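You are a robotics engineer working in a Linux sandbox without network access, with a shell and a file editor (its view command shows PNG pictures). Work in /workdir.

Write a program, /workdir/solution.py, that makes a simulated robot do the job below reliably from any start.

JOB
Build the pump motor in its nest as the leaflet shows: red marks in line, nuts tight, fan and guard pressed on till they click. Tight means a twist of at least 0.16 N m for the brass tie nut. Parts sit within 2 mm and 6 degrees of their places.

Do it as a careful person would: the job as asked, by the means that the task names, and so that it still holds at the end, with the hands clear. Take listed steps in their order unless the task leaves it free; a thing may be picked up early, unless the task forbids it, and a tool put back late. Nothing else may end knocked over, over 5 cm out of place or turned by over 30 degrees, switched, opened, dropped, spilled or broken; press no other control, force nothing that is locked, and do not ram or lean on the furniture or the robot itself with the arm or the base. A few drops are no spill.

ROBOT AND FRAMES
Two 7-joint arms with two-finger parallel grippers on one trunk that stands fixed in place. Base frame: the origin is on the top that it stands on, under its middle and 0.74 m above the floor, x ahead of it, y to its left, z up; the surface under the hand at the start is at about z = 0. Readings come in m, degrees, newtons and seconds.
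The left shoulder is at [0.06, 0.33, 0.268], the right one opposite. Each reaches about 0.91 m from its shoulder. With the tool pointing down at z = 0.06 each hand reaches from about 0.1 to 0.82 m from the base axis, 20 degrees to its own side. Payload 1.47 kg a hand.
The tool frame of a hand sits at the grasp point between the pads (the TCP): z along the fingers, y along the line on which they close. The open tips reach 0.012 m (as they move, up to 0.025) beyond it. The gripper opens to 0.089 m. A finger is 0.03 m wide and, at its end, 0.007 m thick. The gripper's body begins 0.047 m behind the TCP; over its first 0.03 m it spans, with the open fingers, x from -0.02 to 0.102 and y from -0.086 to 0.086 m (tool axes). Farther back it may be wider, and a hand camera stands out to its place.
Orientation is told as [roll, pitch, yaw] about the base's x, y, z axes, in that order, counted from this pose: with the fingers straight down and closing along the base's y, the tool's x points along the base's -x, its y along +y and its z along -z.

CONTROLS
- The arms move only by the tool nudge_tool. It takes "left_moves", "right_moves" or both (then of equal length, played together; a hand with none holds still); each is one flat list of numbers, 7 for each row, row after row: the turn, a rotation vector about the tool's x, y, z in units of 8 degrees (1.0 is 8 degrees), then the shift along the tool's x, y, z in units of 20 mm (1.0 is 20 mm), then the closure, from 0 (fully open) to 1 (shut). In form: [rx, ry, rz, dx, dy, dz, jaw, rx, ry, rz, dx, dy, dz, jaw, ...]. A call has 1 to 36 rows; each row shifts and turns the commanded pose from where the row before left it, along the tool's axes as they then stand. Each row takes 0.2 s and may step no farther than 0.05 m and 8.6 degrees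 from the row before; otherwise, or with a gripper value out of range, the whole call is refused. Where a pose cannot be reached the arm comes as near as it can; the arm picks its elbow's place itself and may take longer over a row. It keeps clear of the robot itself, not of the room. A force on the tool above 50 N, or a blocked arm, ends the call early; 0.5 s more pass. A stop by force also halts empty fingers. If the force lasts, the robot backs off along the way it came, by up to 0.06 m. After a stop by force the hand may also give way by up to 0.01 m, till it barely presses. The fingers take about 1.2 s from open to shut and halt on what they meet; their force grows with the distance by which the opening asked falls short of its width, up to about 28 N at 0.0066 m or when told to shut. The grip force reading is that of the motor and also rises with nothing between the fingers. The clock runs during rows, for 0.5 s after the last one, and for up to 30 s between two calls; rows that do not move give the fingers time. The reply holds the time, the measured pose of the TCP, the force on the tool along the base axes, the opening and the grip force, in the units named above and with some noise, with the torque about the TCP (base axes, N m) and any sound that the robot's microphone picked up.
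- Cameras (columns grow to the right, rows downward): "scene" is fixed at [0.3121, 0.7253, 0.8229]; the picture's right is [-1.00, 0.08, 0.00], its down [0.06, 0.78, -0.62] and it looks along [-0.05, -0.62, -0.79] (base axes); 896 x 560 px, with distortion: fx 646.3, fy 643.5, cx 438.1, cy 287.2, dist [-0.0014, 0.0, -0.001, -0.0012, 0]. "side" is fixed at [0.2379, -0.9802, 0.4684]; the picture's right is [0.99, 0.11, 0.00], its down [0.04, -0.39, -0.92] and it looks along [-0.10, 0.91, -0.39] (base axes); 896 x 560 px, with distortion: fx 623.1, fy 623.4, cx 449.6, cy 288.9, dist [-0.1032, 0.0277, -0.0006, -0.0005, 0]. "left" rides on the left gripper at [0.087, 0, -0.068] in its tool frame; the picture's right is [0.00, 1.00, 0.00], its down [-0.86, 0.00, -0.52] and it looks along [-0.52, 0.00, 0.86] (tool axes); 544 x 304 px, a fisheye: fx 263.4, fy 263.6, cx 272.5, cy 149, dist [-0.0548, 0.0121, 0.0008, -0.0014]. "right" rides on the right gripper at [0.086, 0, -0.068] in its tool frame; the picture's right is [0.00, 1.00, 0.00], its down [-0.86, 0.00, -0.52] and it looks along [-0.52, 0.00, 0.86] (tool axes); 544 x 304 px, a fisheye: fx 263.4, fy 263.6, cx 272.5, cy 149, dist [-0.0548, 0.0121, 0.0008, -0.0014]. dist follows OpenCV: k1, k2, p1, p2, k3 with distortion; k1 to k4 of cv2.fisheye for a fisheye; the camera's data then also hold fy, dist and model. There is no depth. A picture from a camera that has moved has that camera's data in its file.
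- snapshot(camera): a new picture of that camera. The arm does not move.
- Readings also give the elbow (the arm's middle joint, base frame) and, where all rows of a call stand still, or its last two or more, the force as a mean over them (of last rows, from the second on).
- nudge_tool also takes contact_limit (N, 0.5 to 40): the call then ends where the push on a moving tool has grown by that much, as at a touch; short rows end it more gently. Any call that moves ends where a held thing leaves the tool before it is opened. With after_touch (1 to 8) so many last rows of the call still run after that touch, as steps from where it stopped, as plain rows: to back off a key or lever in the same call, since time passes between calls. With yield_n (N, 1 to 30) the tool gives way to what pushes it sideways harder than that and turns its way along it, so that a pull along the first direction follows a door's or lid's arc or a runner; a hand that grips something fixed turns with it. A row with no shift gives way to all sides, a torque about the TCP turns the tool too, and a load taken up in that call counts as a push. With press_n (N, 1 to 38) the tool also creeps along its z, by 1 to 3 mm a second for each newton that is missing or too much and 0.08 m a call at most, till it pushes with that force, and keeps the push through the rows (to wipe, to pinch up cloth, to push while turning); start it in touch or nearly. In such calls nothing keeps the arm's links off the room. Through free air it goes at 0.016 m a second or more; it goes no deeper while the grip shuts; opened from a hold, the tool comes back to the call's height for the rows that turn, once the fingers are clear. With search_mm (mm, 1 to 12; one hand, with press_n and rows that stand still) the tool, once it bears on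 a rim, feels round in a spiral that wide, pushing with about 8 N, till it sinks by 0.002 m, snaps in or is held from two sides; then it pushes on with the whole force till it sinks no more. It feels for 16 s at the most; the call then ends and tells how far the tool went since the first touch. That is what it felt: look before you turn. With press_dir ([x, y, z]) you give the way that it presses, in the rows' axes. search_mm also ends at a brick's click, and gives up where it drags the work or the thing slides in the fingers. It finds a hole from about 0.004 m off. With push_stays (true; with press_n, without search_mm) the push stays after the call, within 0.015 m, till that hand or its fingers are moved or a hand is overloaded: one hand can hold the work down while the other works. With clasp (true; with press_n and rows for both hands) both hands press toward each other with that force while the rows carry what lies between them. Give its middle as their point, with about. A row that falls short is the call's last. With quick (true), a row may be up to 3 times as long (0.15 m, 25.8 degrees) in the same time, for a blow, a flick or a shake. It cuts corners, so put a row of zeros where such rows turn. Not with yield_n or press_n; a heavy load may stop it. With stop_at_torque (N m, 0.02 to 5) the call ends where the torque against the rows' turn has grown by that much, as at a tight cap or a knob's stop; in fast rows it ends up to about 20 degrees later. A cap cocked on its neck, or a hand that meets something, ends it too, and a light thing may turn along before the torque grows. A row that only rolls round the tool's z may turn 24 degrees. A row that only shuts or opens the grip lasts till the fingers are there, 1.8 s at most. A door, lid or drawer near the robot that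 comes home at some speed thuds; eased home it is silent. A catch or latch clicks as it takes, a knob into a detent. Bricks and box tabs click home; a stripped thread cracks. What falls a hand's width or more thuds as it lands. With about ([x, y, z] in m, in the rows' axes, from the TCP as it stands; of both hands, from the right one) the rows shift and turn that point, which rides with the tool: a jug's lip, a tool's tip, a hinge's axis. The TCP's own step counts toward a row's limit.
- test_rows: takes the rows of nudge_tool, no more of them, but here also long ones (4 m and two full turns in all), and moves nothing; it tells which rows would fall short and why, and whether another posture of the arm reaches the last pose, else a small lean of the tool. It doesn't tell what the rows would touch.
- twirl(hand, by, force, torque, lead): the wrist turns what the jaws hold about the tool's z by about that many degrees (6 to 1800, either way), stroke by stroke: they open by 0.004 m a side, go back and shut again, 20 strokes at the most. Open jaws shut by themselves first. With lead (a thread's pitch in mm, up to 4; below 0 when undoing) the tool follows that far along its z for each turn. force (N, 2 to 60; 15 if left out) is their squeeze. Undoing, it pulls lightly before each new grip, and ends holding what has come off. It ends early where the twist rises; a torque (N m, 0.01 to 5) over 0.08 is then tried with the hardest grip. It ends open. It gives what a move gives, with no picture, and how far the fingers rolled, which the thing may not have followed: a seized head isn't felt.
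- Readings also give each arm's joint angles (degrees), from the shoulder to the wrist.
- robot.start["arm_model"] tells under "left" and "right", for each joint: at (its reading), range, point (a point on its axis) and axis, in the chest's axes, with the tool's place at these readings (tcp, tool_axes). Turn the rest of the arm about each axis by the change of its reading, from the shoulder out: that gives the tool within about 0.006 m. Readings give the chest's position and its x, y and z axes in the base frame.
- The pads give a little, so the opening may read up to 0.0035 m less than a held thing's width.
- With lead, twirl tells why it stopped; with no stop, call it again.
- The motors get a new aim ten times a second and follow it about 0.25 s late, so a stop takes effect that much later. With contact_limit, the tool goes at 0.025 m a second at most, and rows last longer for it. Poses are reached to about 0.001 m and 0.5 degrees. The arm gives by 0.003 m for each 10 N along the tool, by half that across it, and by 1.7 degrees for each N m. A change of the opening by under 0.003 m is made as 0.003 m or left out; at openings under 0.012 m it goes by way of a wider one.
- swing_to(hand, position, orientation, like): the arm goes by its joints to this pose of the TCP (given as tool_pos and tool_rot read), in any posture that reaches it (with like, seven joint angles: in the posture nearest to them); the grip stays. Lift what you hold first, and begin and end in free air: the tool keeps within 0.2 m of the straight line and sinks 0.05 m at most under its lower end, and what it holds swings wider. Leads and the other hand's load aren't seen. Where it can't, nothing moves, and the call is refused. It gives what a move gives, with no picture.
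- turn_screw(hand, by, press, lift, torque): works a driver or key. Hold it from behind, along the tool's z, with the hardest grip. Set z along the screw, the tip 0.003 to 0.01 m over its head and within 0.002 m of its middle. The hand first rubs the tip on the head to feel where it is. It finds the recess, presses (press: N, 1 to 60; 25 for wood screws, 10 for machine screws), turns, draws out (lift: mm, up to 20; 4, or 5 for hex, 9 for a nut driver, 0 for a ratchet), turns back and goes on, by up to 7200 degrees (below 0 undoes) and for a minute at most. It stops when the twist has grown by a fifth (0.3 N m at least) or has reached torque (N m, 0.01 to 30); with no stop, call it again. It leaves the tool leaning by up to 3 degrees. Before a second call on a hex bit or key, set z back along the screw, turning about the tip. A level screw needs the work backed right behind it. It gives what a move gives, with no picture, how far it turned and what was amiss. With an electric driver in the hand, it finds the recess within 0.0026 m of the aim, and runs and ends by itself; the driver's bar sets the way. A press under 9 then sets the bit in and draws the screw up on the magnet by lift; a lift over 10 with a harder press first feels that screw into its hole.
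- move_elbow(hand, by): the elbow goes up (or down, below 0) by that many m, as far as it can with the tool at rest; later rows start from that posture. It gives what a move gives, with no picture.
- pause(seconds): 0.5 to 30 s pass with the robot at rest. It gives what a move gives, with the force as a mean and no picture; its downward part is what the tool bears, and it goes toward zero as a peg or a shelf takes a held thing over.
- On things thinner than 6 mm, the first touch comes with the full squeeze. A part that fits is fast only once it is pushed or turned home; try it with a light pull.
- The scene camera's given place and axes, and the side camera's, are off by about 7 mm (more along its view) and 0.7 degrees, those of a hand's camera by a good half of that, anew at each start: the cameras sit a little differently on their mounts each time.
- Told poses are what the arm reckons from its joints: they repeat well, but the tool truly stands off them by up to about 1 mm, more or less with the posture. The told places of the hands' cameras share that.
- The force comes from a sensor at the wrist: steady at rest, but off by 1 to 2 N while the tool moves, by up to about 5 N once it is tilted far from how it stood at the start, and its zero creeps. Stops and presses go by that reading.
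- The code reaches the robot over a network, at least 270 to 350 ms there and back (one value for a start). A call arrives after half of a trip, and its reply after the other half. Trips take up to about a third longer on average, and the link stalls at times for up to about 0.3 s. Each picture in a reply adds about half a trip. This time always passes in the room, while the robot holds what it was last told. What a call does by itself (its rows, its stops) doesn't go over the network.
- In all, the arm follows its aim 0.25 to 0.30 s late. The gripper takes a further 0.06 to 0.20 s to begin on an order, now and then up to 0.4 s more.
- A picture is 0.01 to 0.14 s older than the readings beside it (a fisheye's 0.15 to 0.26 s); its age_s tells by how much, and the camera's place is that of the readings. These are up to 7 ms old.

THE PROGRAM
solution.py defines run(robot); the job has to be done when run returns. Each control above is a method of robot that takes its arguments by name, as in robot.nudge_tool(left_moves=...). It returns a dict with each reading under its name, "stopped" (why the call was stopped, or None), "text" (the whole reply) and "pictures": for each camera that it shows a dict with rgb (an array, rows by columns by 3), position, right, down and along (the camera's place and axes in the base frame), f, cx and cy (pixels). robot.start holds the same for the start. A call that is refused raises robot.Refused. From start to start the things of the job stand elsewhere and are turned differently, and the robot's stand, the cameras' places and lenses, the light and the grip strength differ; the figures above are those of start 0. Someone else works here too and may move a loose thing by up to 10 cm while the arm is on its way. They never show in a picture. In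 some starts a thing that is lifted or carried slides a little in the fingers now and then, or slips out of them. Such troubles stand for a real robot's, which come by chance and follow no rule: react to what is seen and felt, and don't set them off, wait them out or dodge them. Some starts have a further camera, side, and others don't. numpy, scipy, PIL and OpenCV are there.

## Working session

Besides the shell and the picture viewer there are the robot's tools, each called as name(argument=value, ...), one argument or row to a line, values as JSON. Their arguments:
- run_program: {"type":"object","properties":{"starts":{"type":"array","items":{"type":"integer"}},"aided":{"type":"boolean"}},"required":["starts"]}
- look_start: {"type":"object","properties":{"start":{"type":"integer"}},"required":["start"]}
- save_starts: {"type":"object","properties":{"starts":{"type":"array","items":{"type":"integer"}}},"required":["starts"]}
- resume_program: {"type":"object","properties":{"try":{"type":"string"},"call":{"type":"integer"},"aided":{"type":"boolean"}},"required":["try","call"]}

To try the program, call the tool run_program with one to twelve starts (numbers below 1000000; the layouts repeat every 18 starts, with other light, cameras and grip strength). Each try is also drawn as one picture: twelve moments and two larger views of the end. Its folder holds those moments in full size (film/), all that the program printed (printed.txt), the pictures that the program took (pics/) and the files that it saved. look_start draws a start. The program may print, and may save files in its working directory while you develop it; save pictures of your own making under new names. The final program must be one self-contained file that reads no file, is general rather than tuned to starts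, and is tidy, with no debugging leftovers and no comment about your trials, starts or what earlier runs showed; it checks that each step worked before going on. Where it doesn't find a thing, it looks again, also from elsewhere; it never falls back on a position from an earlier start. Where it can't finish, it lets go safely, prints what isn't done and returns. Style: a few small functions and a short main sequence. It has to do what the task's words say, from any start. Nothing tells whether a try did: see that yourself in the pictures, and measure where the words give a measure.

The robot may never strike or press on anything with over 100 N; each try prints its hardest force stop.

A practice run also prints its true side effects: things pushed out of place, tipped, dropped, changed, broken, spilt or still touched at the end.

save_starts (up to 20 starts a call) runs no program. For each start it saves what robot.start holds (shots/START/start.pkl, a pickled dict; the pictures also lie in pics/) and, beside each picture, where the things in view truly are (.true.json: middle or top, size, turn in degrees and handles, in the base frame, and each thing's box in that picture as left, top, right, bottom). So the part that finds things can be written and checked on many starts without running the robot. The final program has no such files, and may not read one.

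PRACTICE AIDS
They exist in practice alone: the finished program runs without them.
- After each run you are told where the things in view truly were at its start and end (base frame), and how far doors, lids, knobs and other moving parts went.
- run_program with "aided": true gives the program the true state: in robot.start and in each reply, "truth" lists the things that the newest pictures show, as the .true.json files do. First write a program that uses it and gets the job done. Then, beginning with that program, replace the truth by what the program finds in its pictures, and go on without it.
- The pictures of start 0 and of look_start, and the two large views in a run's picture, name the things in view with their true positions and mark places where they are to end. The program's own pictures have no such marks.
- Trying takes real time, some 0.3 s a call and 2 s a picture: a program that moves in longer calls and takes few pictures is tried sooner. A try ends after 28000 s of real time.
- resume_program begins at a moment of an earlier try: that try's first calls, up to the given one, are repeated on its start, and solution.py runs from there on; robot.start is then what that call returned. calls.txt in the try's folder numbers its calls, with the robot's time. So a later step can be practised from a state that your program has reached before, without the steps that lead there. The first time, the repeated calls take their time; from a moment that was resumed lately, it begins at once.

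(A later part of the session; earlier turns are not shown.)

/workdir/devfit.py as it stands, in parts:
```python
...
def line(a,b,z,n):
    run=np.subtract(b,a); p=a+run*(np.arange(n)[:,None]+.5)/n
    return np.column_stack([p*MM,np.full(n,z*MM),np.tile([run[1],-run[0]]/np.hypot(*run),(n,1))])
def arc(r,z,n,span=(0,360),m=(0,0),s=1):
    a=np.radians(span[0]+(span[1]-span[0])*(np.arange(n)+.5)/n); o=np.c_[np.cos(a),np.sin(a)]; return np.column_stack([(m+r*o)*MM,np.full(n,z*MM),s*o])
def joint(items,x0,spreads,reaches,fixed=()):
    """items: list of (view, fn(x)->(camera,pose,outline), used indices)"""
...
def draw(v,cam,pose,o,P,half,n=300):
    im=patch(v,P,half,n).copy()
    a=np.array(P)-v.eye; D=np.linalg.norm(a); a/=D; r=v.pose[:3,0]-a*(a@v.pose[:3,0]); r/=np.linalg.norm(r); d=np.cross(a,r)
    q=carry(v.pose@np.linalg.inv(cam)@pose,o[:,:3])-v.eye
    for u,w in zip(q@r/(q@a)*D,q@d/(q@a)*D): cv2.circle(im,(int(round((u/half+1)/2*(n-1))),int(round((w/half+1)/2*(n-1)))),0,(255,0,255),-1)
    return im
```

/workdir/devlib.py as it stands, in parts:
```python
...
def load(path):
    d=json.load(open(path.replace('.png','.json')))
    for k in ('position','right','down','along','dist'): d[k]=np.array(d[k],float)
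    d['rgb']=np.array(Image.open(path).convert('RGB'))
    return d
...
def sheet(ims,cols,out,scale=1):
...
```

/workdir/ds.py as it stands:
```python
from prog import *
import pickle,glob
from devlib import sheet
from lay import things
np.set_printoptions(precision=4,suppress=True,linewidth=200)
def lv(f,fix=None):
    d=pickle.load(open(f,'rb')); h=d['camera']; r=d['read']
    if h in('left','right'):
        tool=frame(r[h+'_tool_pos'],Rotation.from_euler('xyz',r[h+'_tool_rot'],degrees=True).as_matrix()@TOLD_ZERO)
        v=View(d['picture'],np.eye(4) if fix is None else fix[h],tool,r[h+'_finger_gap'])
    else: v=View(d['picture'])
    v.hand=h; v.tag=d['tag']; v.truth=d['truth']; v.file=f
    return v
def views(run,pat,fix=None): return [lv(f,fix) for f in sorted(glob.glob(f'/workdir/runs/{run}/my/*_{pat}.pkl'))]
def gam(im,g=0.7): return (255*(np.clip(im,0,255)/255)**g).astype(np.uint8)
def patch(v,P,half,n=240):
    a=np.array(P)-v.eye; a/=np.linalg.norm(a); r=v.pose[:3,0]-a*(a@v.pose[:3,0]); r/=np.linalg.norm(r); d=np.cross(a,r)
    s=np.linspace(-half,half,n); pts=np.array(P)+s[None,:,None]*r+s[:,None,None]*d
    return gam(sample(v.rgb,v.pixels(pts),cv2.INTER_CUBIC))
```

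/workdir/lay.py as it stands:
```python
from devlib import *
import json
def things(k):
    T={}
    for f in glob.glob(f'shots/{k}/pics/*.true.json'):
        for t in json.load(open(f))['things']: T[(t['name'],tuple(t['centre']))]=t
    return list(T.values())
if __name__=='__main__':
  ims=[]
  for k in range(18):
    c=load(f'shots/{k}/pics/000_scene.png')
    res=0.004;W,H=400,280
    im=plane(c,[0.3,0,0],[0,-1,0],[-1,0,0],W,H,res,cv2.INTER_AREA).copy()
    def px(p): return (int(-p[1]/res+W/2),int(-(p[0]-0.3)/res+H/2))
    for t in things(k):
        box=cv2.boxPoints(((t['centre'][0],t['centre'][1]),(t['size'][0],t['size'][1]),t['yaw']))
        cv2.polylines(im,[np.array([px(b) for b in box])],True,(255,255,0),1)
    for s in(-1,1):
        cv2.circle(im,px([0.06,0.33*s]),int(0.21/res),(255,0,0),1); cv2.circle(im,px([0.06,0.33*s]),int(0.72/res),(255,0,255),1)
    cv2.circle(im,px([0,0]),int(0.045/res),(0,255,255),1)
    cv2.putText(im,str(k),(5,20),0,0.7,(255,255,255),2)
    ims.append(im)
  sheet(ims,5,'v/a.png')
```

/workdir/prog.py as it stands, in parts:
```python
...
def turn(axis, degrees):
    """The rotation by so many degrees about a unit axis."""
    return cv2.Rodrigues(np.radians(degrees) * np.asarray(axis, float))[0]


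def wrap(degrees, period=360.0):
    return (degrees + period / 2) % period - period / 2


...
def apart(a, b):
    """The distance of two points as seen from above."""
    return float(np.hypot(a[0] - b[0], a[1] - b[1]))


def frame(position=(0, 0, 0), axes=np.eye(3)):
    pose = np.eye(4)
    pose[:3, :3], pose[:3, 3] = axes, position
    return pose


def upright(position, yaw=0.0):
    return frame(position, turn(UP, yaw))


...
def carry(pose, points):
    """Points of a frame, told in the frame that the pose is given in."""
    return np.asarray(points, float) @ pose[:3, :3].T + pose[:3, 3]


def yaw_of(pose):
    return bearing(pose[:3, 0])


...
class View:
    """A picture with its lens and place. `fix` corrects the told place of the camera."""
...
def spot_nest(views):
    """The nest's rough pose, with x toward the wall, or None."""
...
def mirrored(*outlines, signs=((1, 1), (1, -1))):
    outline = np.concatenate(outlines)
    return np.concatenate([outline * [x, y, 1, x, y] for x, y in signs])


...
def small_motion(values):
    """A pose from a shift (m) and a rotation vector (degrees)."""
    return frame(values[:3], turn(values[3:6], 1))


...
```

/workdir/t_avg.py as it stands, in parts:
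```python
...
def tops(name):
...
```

View /workdir/v/a.png

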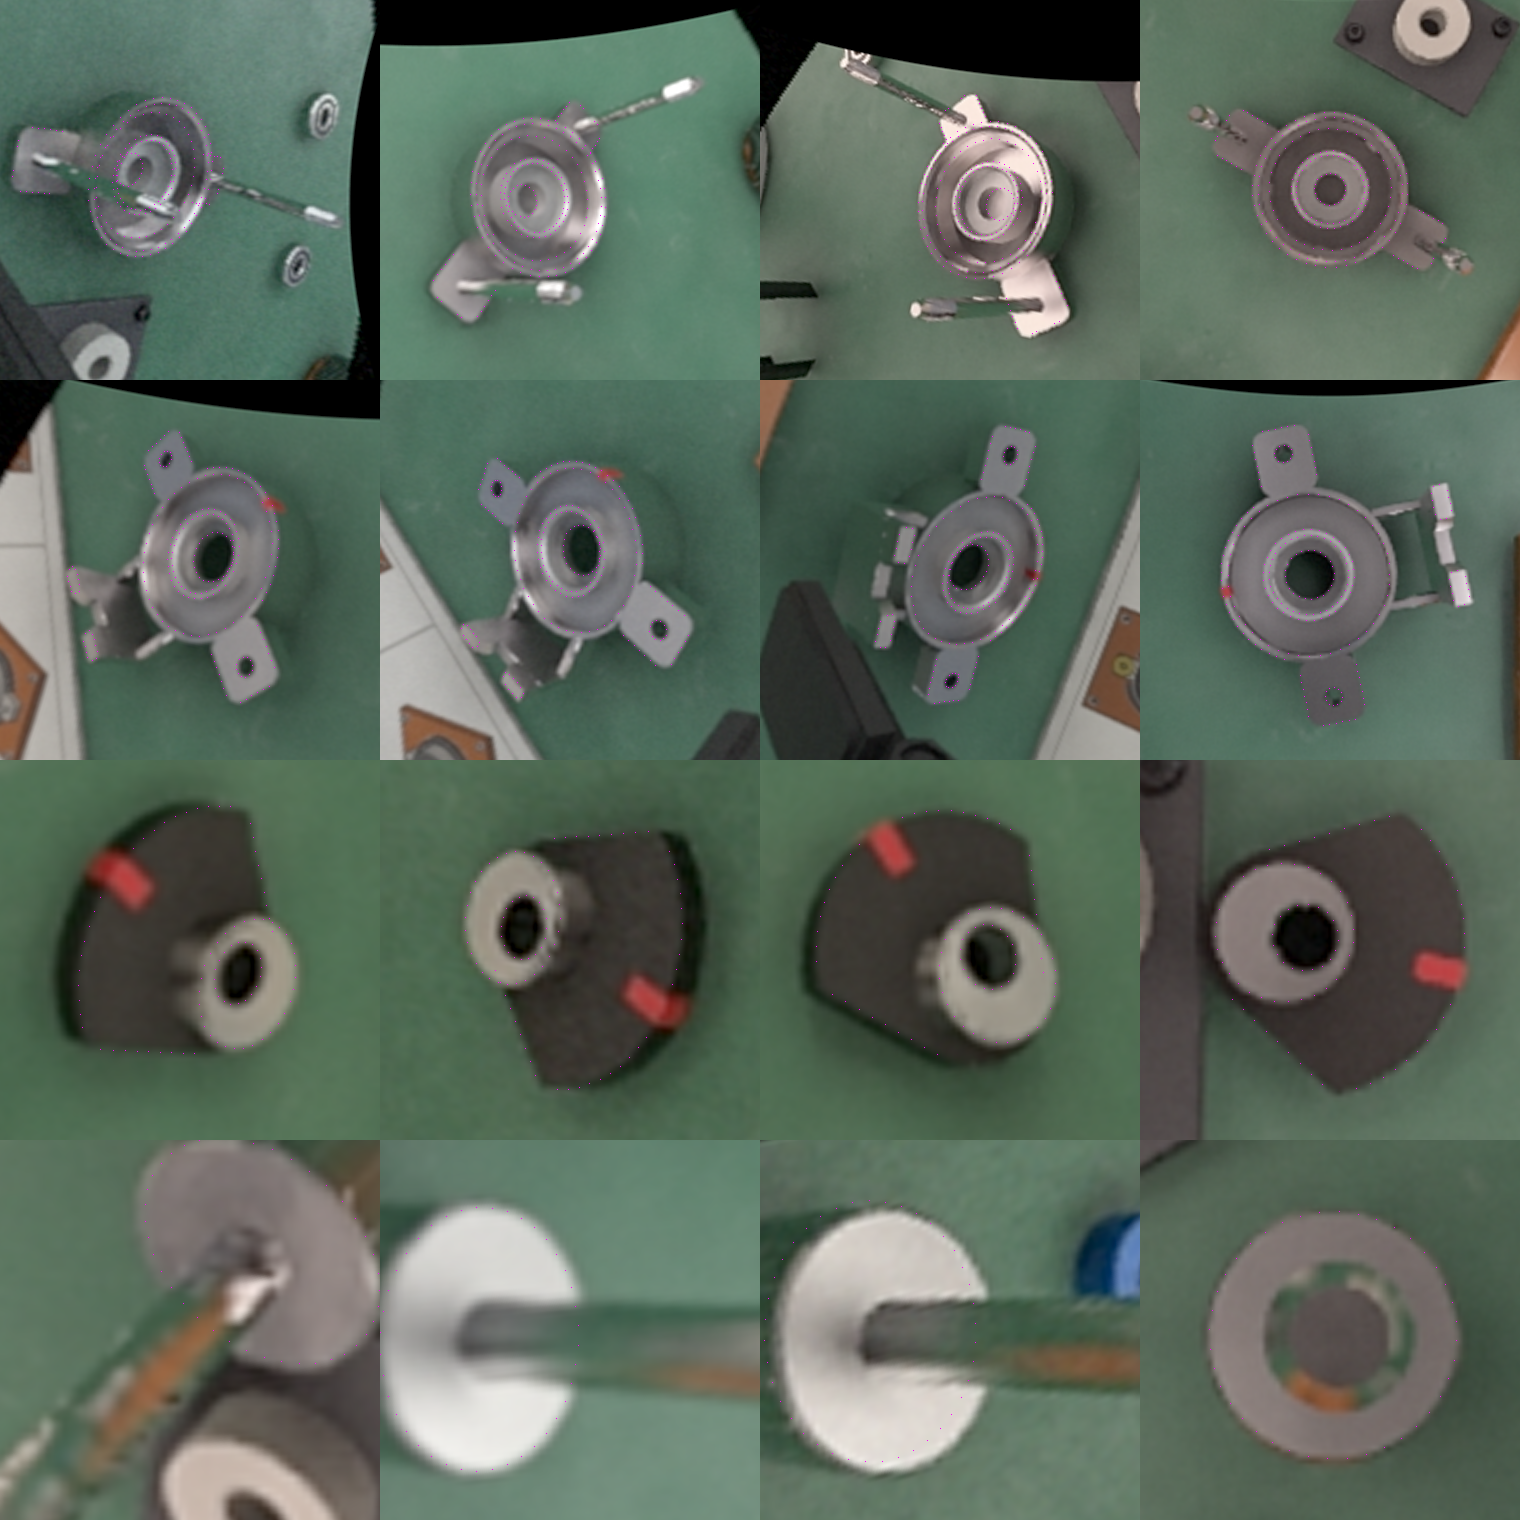

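```bash
cd /workdir
cat > t_lay.py <<'E'
from ds import *
out={}
for k in range(18):
    st=pickle.load(open(f'shots/{k}/start.pkl','rb')); T=things(k)
    L=[t for t in T if 'motor leaflet' in t['name']][0]
    s,N=spot_nest([View(p) for p in st['pictures'].values()])
    N=upright(N[:3,3],yaw_of(N)+round((L['yaw']+90-yaw_of(N))/90)*90); out[k]=N
    inv=np.linalg.inv(N); sh=[np.array([0.06,0.33*s,0]) for s in(1,-1)]
    print(k,N[:2,3].round(2),round(yaw_of(N)),'r',[round(apart(N[:3,3],p),2) for p in sh],'wall',[round(0.46-carry(inv,p)[0],2) for p in sh],'leaf',carry(inv,L['centre'])[:2].round(2),round(wrap(L['yaw']+90-yaw_of(N))),'side' in st['pictures'],
      'parts x',np.array([carry(inv,t['centre'])[0] for t in T if t['name'].split()[-1] in('shield','bearing','stator','rotor','spacer','crankcase','eccentric','rod','collar','nut','fan','guard')])[[0]].shape)
pickle.dump(out,open('nests.pkl','wb'))
P=[]
for k in range(18):
    inv=np.linalg.inv(out[k])
    P+= [carry(inv,t['centre']) for t in things(k) if t['name'].split()[-1] in('shield','bearing','stator','rotor','spacer','crankcase','eccentric','rod','collar','nut','fan','guard')]
P=np.array(P); print(len(P),P.min(0),P.max(0))
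print(st['arm_model']['left']['range'])
E
python t_lay.py
```

```text
0 [0.27 0.04] -2 r [0.36, 0.43] wall [np.float64(0.68), np.float64(0.66)] leaf [0.32 0.1 ] 15 True parts x (1,)
1 [ 0.26 -0.16] 0 r [0.53, 0.26] wall [np.float64(0.66), np.float64(0.66)] leaf [ 0.33 -0.06] 1 True parts x (1,)
2 [0.28 0.2 ] -44 r [0.26, 0.58] wall [np.float64(0.71), np.float64(0.25)] leaf [0.32 0.04] 3 True parts x (1,)
3 [0.28 0.2 ] -44 r [0.26, 0.57] wall [np.float64(0.71), np.float64(0.25)] leaf [ 0.32 -0.05] 0 True parts x (1,)
4 [0.21 0.09] 0 r [0.29, 0.45] wall [np.float64(0.62), np.float64(0.62)] leaf [0.32 0.01] 16 True parts x (1,)
5 [0.26 0.22] -50 r [0.23, 0.59] wall [np.float64(0.67), np.float64(0.17)] leaf [0.33 0.09] 8 True parts x (1,)
6 [ 0.26 -0.12] 0 r [0.49, 0.29] wall [np.float64(0.66), np.float64(0.66)] leaf [0.34 0.07] 8 True parts x (1,)
7 [ 0.26 -0.16] 0 r [0.52, 0.27] wall [np.float64(0.66), np.float64(0.66)] leaf [0.34 0.02] -1 True parts x (1,)
8 [ 0.27 -0.16] 0 r [0.53, 0.27] wall [np.float64(0.67), np.float64(0.67)] leaf [ 0.31 -0.02] -10 True parts x (1,)
9 [0.26 0.04] 0 r [0.35, 0.41] wall [np.float64(0.66), np.float64(0.66)] leaf [ 0.34 -0.01] 3 True parts x (1,)
10 [ 0.29 -0.2 ] 46 r [0.57, 0.27] wall [np.float64(0.24), np.float64(0.72)] leaf [ 0.31 -0.04] -10 True parts x (1,)
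11 [0.21 0.2 ] 0 r [0.2, 0.55] wall [np.float64(0.61), np.float64(0.61)] leaf [0.33 0.08] 6 True parts x (1,)
12 [ 0.24 -0.16] 0 r [0.52, 0.25] wall [np.float64(0.64), np.float64(0.64)] leaf [ 0.31 -0.05] -1 True parts x (1,)
13 [0.28 0.2 ] -44 r [0.26, 0.57] wall [np.float64(0.72), np.float64(0.26)] leaf [ 0.32 -0.04] 4 True parts x (1,)
14 [0.2  0.19] 0 r [0.2, 0.54] wall [np.float64(0.6), np.float64(0.6)] leaf [ 0.3  -0.02] 3 True parts x (1,)
15 [ 0.21 -0.22] 0 r [0.57, 0.19] wall [np.float64(0.61), np.float64(0.61)] leaf [ 0.32 -0.05] 6 True parts x (1,)
16 [ 0.3  -0.21] 44 r [0.59, 0.27] wall [np.float64(0.26), np.float64(0.72)] leaf [0.29 0.  ] 5 True parts x (1,)
17 [ 0.25 -0.07] 0 r [0.44, 0.32] wall [np.float64(0.65), np.float64(0.65)] leaf [ 0.35 -0.  ] -2 True parts x (1,)
270 [-0.268 -0.515  0.004] [0.2319 0.5246 0.057 ]
[[-175.0, 175.0], [-116.0, 118.0], [-175.0, 175.0], [-3.0, 181.0], [-175.0, 175.0], [-95.0, 178.0], [-175.0, 175.0]]
```

```bash
cd /workdir; head -40 runs/010_start18/log.txt | cut -c1-200; head -12 runs/010_start18/calls.txt; tail -3 runs/010_start18/calls.txt; tail -3 runs/010_start18/log.txt | cut -c1-200
cat > t_rod.py <<'E'
from devfit import *
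from t_avg import tops
ims=[]
I=[(v,t) for v,t in tops('rod') if t['tilt']==10]
def model(d):
    return np.concatenate([arc(d[0],8,44,(-155,155)),arc(d[1],8,48,s=-1),mirrored(line((-22,d[2]),(-50,d[2]),d[3],9),line((-d[4],1),(-d[4],5),20.7,3),line((-d[5],5),(-d[5],1),20.7,3))])
d0=[19.3,16.3,5,7,54,59.5]; n=6
def fn(i,v,t):
    P=upright([*t['centre'][:2],0],t['yaw'])@frame([0.02,0,0.0033],turn([0,1,0],9.6)); k=n+6*i
    return v,lambda x:(v.pose,P@small_motion(x[k:k+6]),model(x[:n])),list(range(n))+list(range(k,k+6))
F=[fn(i,*a) for i,a in enumerate(I)]; sp=[.002,.002,.0003,1,.3,1]*len(I)
x,rs=joint(F,d0+[0]*6*len(I),[.01]*n+sp,[4,3,2.5,2,2])
x,rs=joint(F,x,[1.5]*n+sp,[2.5,2,2,1.5,1.5,1,1,1,1]); print(x[:n],x[n:].reshape(-1,6)*[1e3,1e3,1e3,1,1,1])
sheet([draw(v,*F[j][1](x),t['centre'],0.05,400) for j,(v,t) in enumerate(I[:4])],4,'v/a.png')
E
python t_rod.py
```

```text
nest [0.24 0.04 0.  ] 0.0
1 3.6 swing r  p[395.5, -470.1, 335.3] r[-0.8, 4.0, -124.3] F[0.2, 0.2, -0.3] gap88.8 q[6, -25, -25, 121, -6, 81, -71] 
2 6.1 swing r  p[162.6, -612.0, 360.1] r[0.1, 0.1, 109.9] F[0.3, 0.0, 0.2] gap88.8 q[-68, -34, -2, 126, -1, 88, 1] 
3 8.0 swing l  p[298.5, 41.4, 85.9] r[0.0, 19.9, 1.6] F[-0.2, 0.1, 0.1] gap88.8 q[49, 6, -6, 135, 18, 55, -147] 
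4 snap left calleft0
5 10.7 swing l  p[253.7, 97.3, 86.4] r[-0.1, 20.0, 77.1] F[-0.2, 0.0, 0.0] gap88.8 q[45, -23, -1, 168, 37, 28, -91] 
6 snap left calleft1
7 14.1 swing l  p[202.3, 100.8, 175.5] r[0.0, 12.3, 121.9] F[-0.1, 0.0, 0.0] gap88.8 q[57, -51, 1, 169, 1, 50, -1] 
8 snap left calleft2
9 16.5 swing l  p[242.2, 36.1, 130.8] r[-0.1, 0.7, 121.7] F[-0.1, 0.1, 0.1] gap88.8 q[56, -16, 2, 151, 1, 44, 0] 
10 snap left calleft3
11 19.8 swing l  p[183.0, 53.0, 86.3] r[-0.2, 20.2, 166.8] F[0.1, -0.2, 0.2] gap88.8 q[72, -22, 0, 168, -38, 29, 92] 
12 snap left calleft4
13 22.4 swing l  p[212.2, -11.6, 86.2] r[0.1, 20.2, -118.0] F[-0.4, 0.0, 0.3] gap88.8 q[66, 6, 7, 135, -18, 56, 148] 
14 snap left calleft5
15 25.5 swing l  p[423.6, 354.6, 231.4] r[-10.6, 6.2, -111.6] F[-0.2, -0.3, 0.3] gap88.8 q[-2, -14, 4, 130, -9, 72, 74] 
16 28.1 swing l  p[162.1, 612.0, 359.9] r[0.0, 0.0, -109.8] F[-0.2, -0.2, 0.1] gap88.8 q[-68, -34, -2, 126, -1, 88, 1] 
17 30.8 swing r  p[457.2, -336.0, 243.9] r[9.9, 5.2, 115.3] F[0.2, 0.2, 0.1] gap88.8 q[4, -9, 0, 123, -9, 74, 72] 
18 34.1 swing r  p[207.1, 88.2, 86.4] r[0.2, 20.1, 124.0] F[1.0, -0.3, 0.4] gap88.8 q[76, 17, 2, 120, -17, 59, 144] 
19 snap right calright0
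20 38.0 swing r  p[191.1, 7.4, 86.1] r[0.1, 20.0, -146.1] F[0.7, 0.3, 0.0] gap88.8 q[68, -12, 1, 161, -39, 18, 72] 
21 snap right calright1
22 41.0 swing r  p[208.9, -24.2, 175.5] r[-0.1, 12.3, -116.2] F[-0.1, 0.1, -0.4] gap88.8 q[63, -31, 1, 158, 1, 40, -1] 
23 snap right calright2
24 43.2 swing r  p[241.9, 44.1, 130.7] r[0.1, 0.7, -116.0] F[0.0, 0.3, 0.3] gap88.8 q[62, -3, 2, 137, 0, 44, 0] 
25 snap right calright3
26 46.2 swing r  p[244.0, -18.5, 86.2] r[-0.1, 20.1, -86.1] F[-0.9, 0.3, -0.7] gap88.8 q[60, -12, -1, 161, 40, 18, -72] 
27 snap right calright4
28 49.3 swing r  p[298.3, 43.7, 86.3] r[0.0, 19.9, 4.2] F[-0.9, 0.5, -0.4] gap88.8 q[49, 16, 2, 120, 16, 58, -143] 
29 snap right calright5
30 52.0 swing r  p[414.7, -250.6, 240.7] r[3.0, 16.0, -88.4] F[-0.1, 0.4, -0.7] gap88.8 q[4, -24, 0, 140, 18, 62, -96] 
31 54.0 swing r  p[295.3, -460.0, 289.2] r[-0.2, 28.2, 179.7] F[1.5, 0.0, 0.6] gap88.8 q[-44, -65, 0, 161, 21, 65, -49] 
32 snap right survey0
33 55.9 swing r  p[295.1, -460.0, 329.3] r[-0.1, 28.0, 180.0] F[1.4, -0.3, 0.2] gap88.8 q[-46, -63, 1, 153, 21, 71, -49] 
34 60.9 swing r  p[125.3, -459.8, 330.5] r[0.0, 28.0, -0.1] F[-1.4, 0.6, -0.2] gap88.8 q[-36, -50, 2, 140, -16, 113, 142] 
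35 62.1 swing r  p[125.5, -459.7, 288.8] r[0.1, 28.2, 0.0] F[-1.3, 0.6, -0.1] gap88.8 q[-36, -51, 1, 147, -15, 107, 143] 
36 snap right survey1
37 65.4 swing r  p[290.1, -332.4, 337.6] r[13.8, 2.2, 123.2] F[0.1, 0.4, -0.1] gap88.8 q[6, -39, 2, 131, -7, 99, 64] 
38 67.9 swing r  p[271.3, -73.2, 389.2] r[0.1, -0.2, -115.7] F[0.0, 0.1, -0.4] gap88.8 q[50, -27, 0, 116, 0, 91, -14] 
39 swing_to REFUSED it found no way there; nothing moved {'position': [0.08, -0.215, 0.289], 'like': [46.796, -55.342, 25.0, 144.27, 6.075, 112.814, 148.347]}
1 3.6 s swing_to
2 6.1 s swing_to
3 8.0 s swing_to
4 8.4 s snapshot
5 10.7 s swing_to
6 11.1 s snapshot
7 14.1 s swing_to
8 14.5 s snapshot
9 16.5 s swing_to
10 16.8 s snapshot
11 19.8 s swing_to
12 20.1 s snapshot
100 197.2 s swing_to
101 201.1 s swing_to
102 201.4 s snapshot
113 197.2 swing l  p[163.1, 611.6, 359.7] r[-0.1, -0.1, -110.0] F[0.1, -0.4, 0.2] gap88.8 q[-68, -34, -1, 126, -1, 88, 1] 
114 201.1 swing r  p[229.6, -429.8, 86.7] r[0.0, 19.9, 30.0] F[-0.2, 0.8, 0.0] gap88.8 q[-17, -31, 1, 170, -17, 57, 145] 
115 snap right top_piston-rod
[19.1748 16.6678  4.6189  7.0405 54.1761 59.6239] [[-0.8404 -1.1829  1.3985 -1.5302 -0.9198 -0.5717]
 [-1.6927  0.7565 -0.7726 -0.5529  0.4648  0.1266]
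 [ 0.0937 -0.0334 -0.5386  0.1411  0.3475 -0.1683]
 [-1.198  -0.8369  0.8408 -1.6359 -0.7224 -0.614 ]]
```

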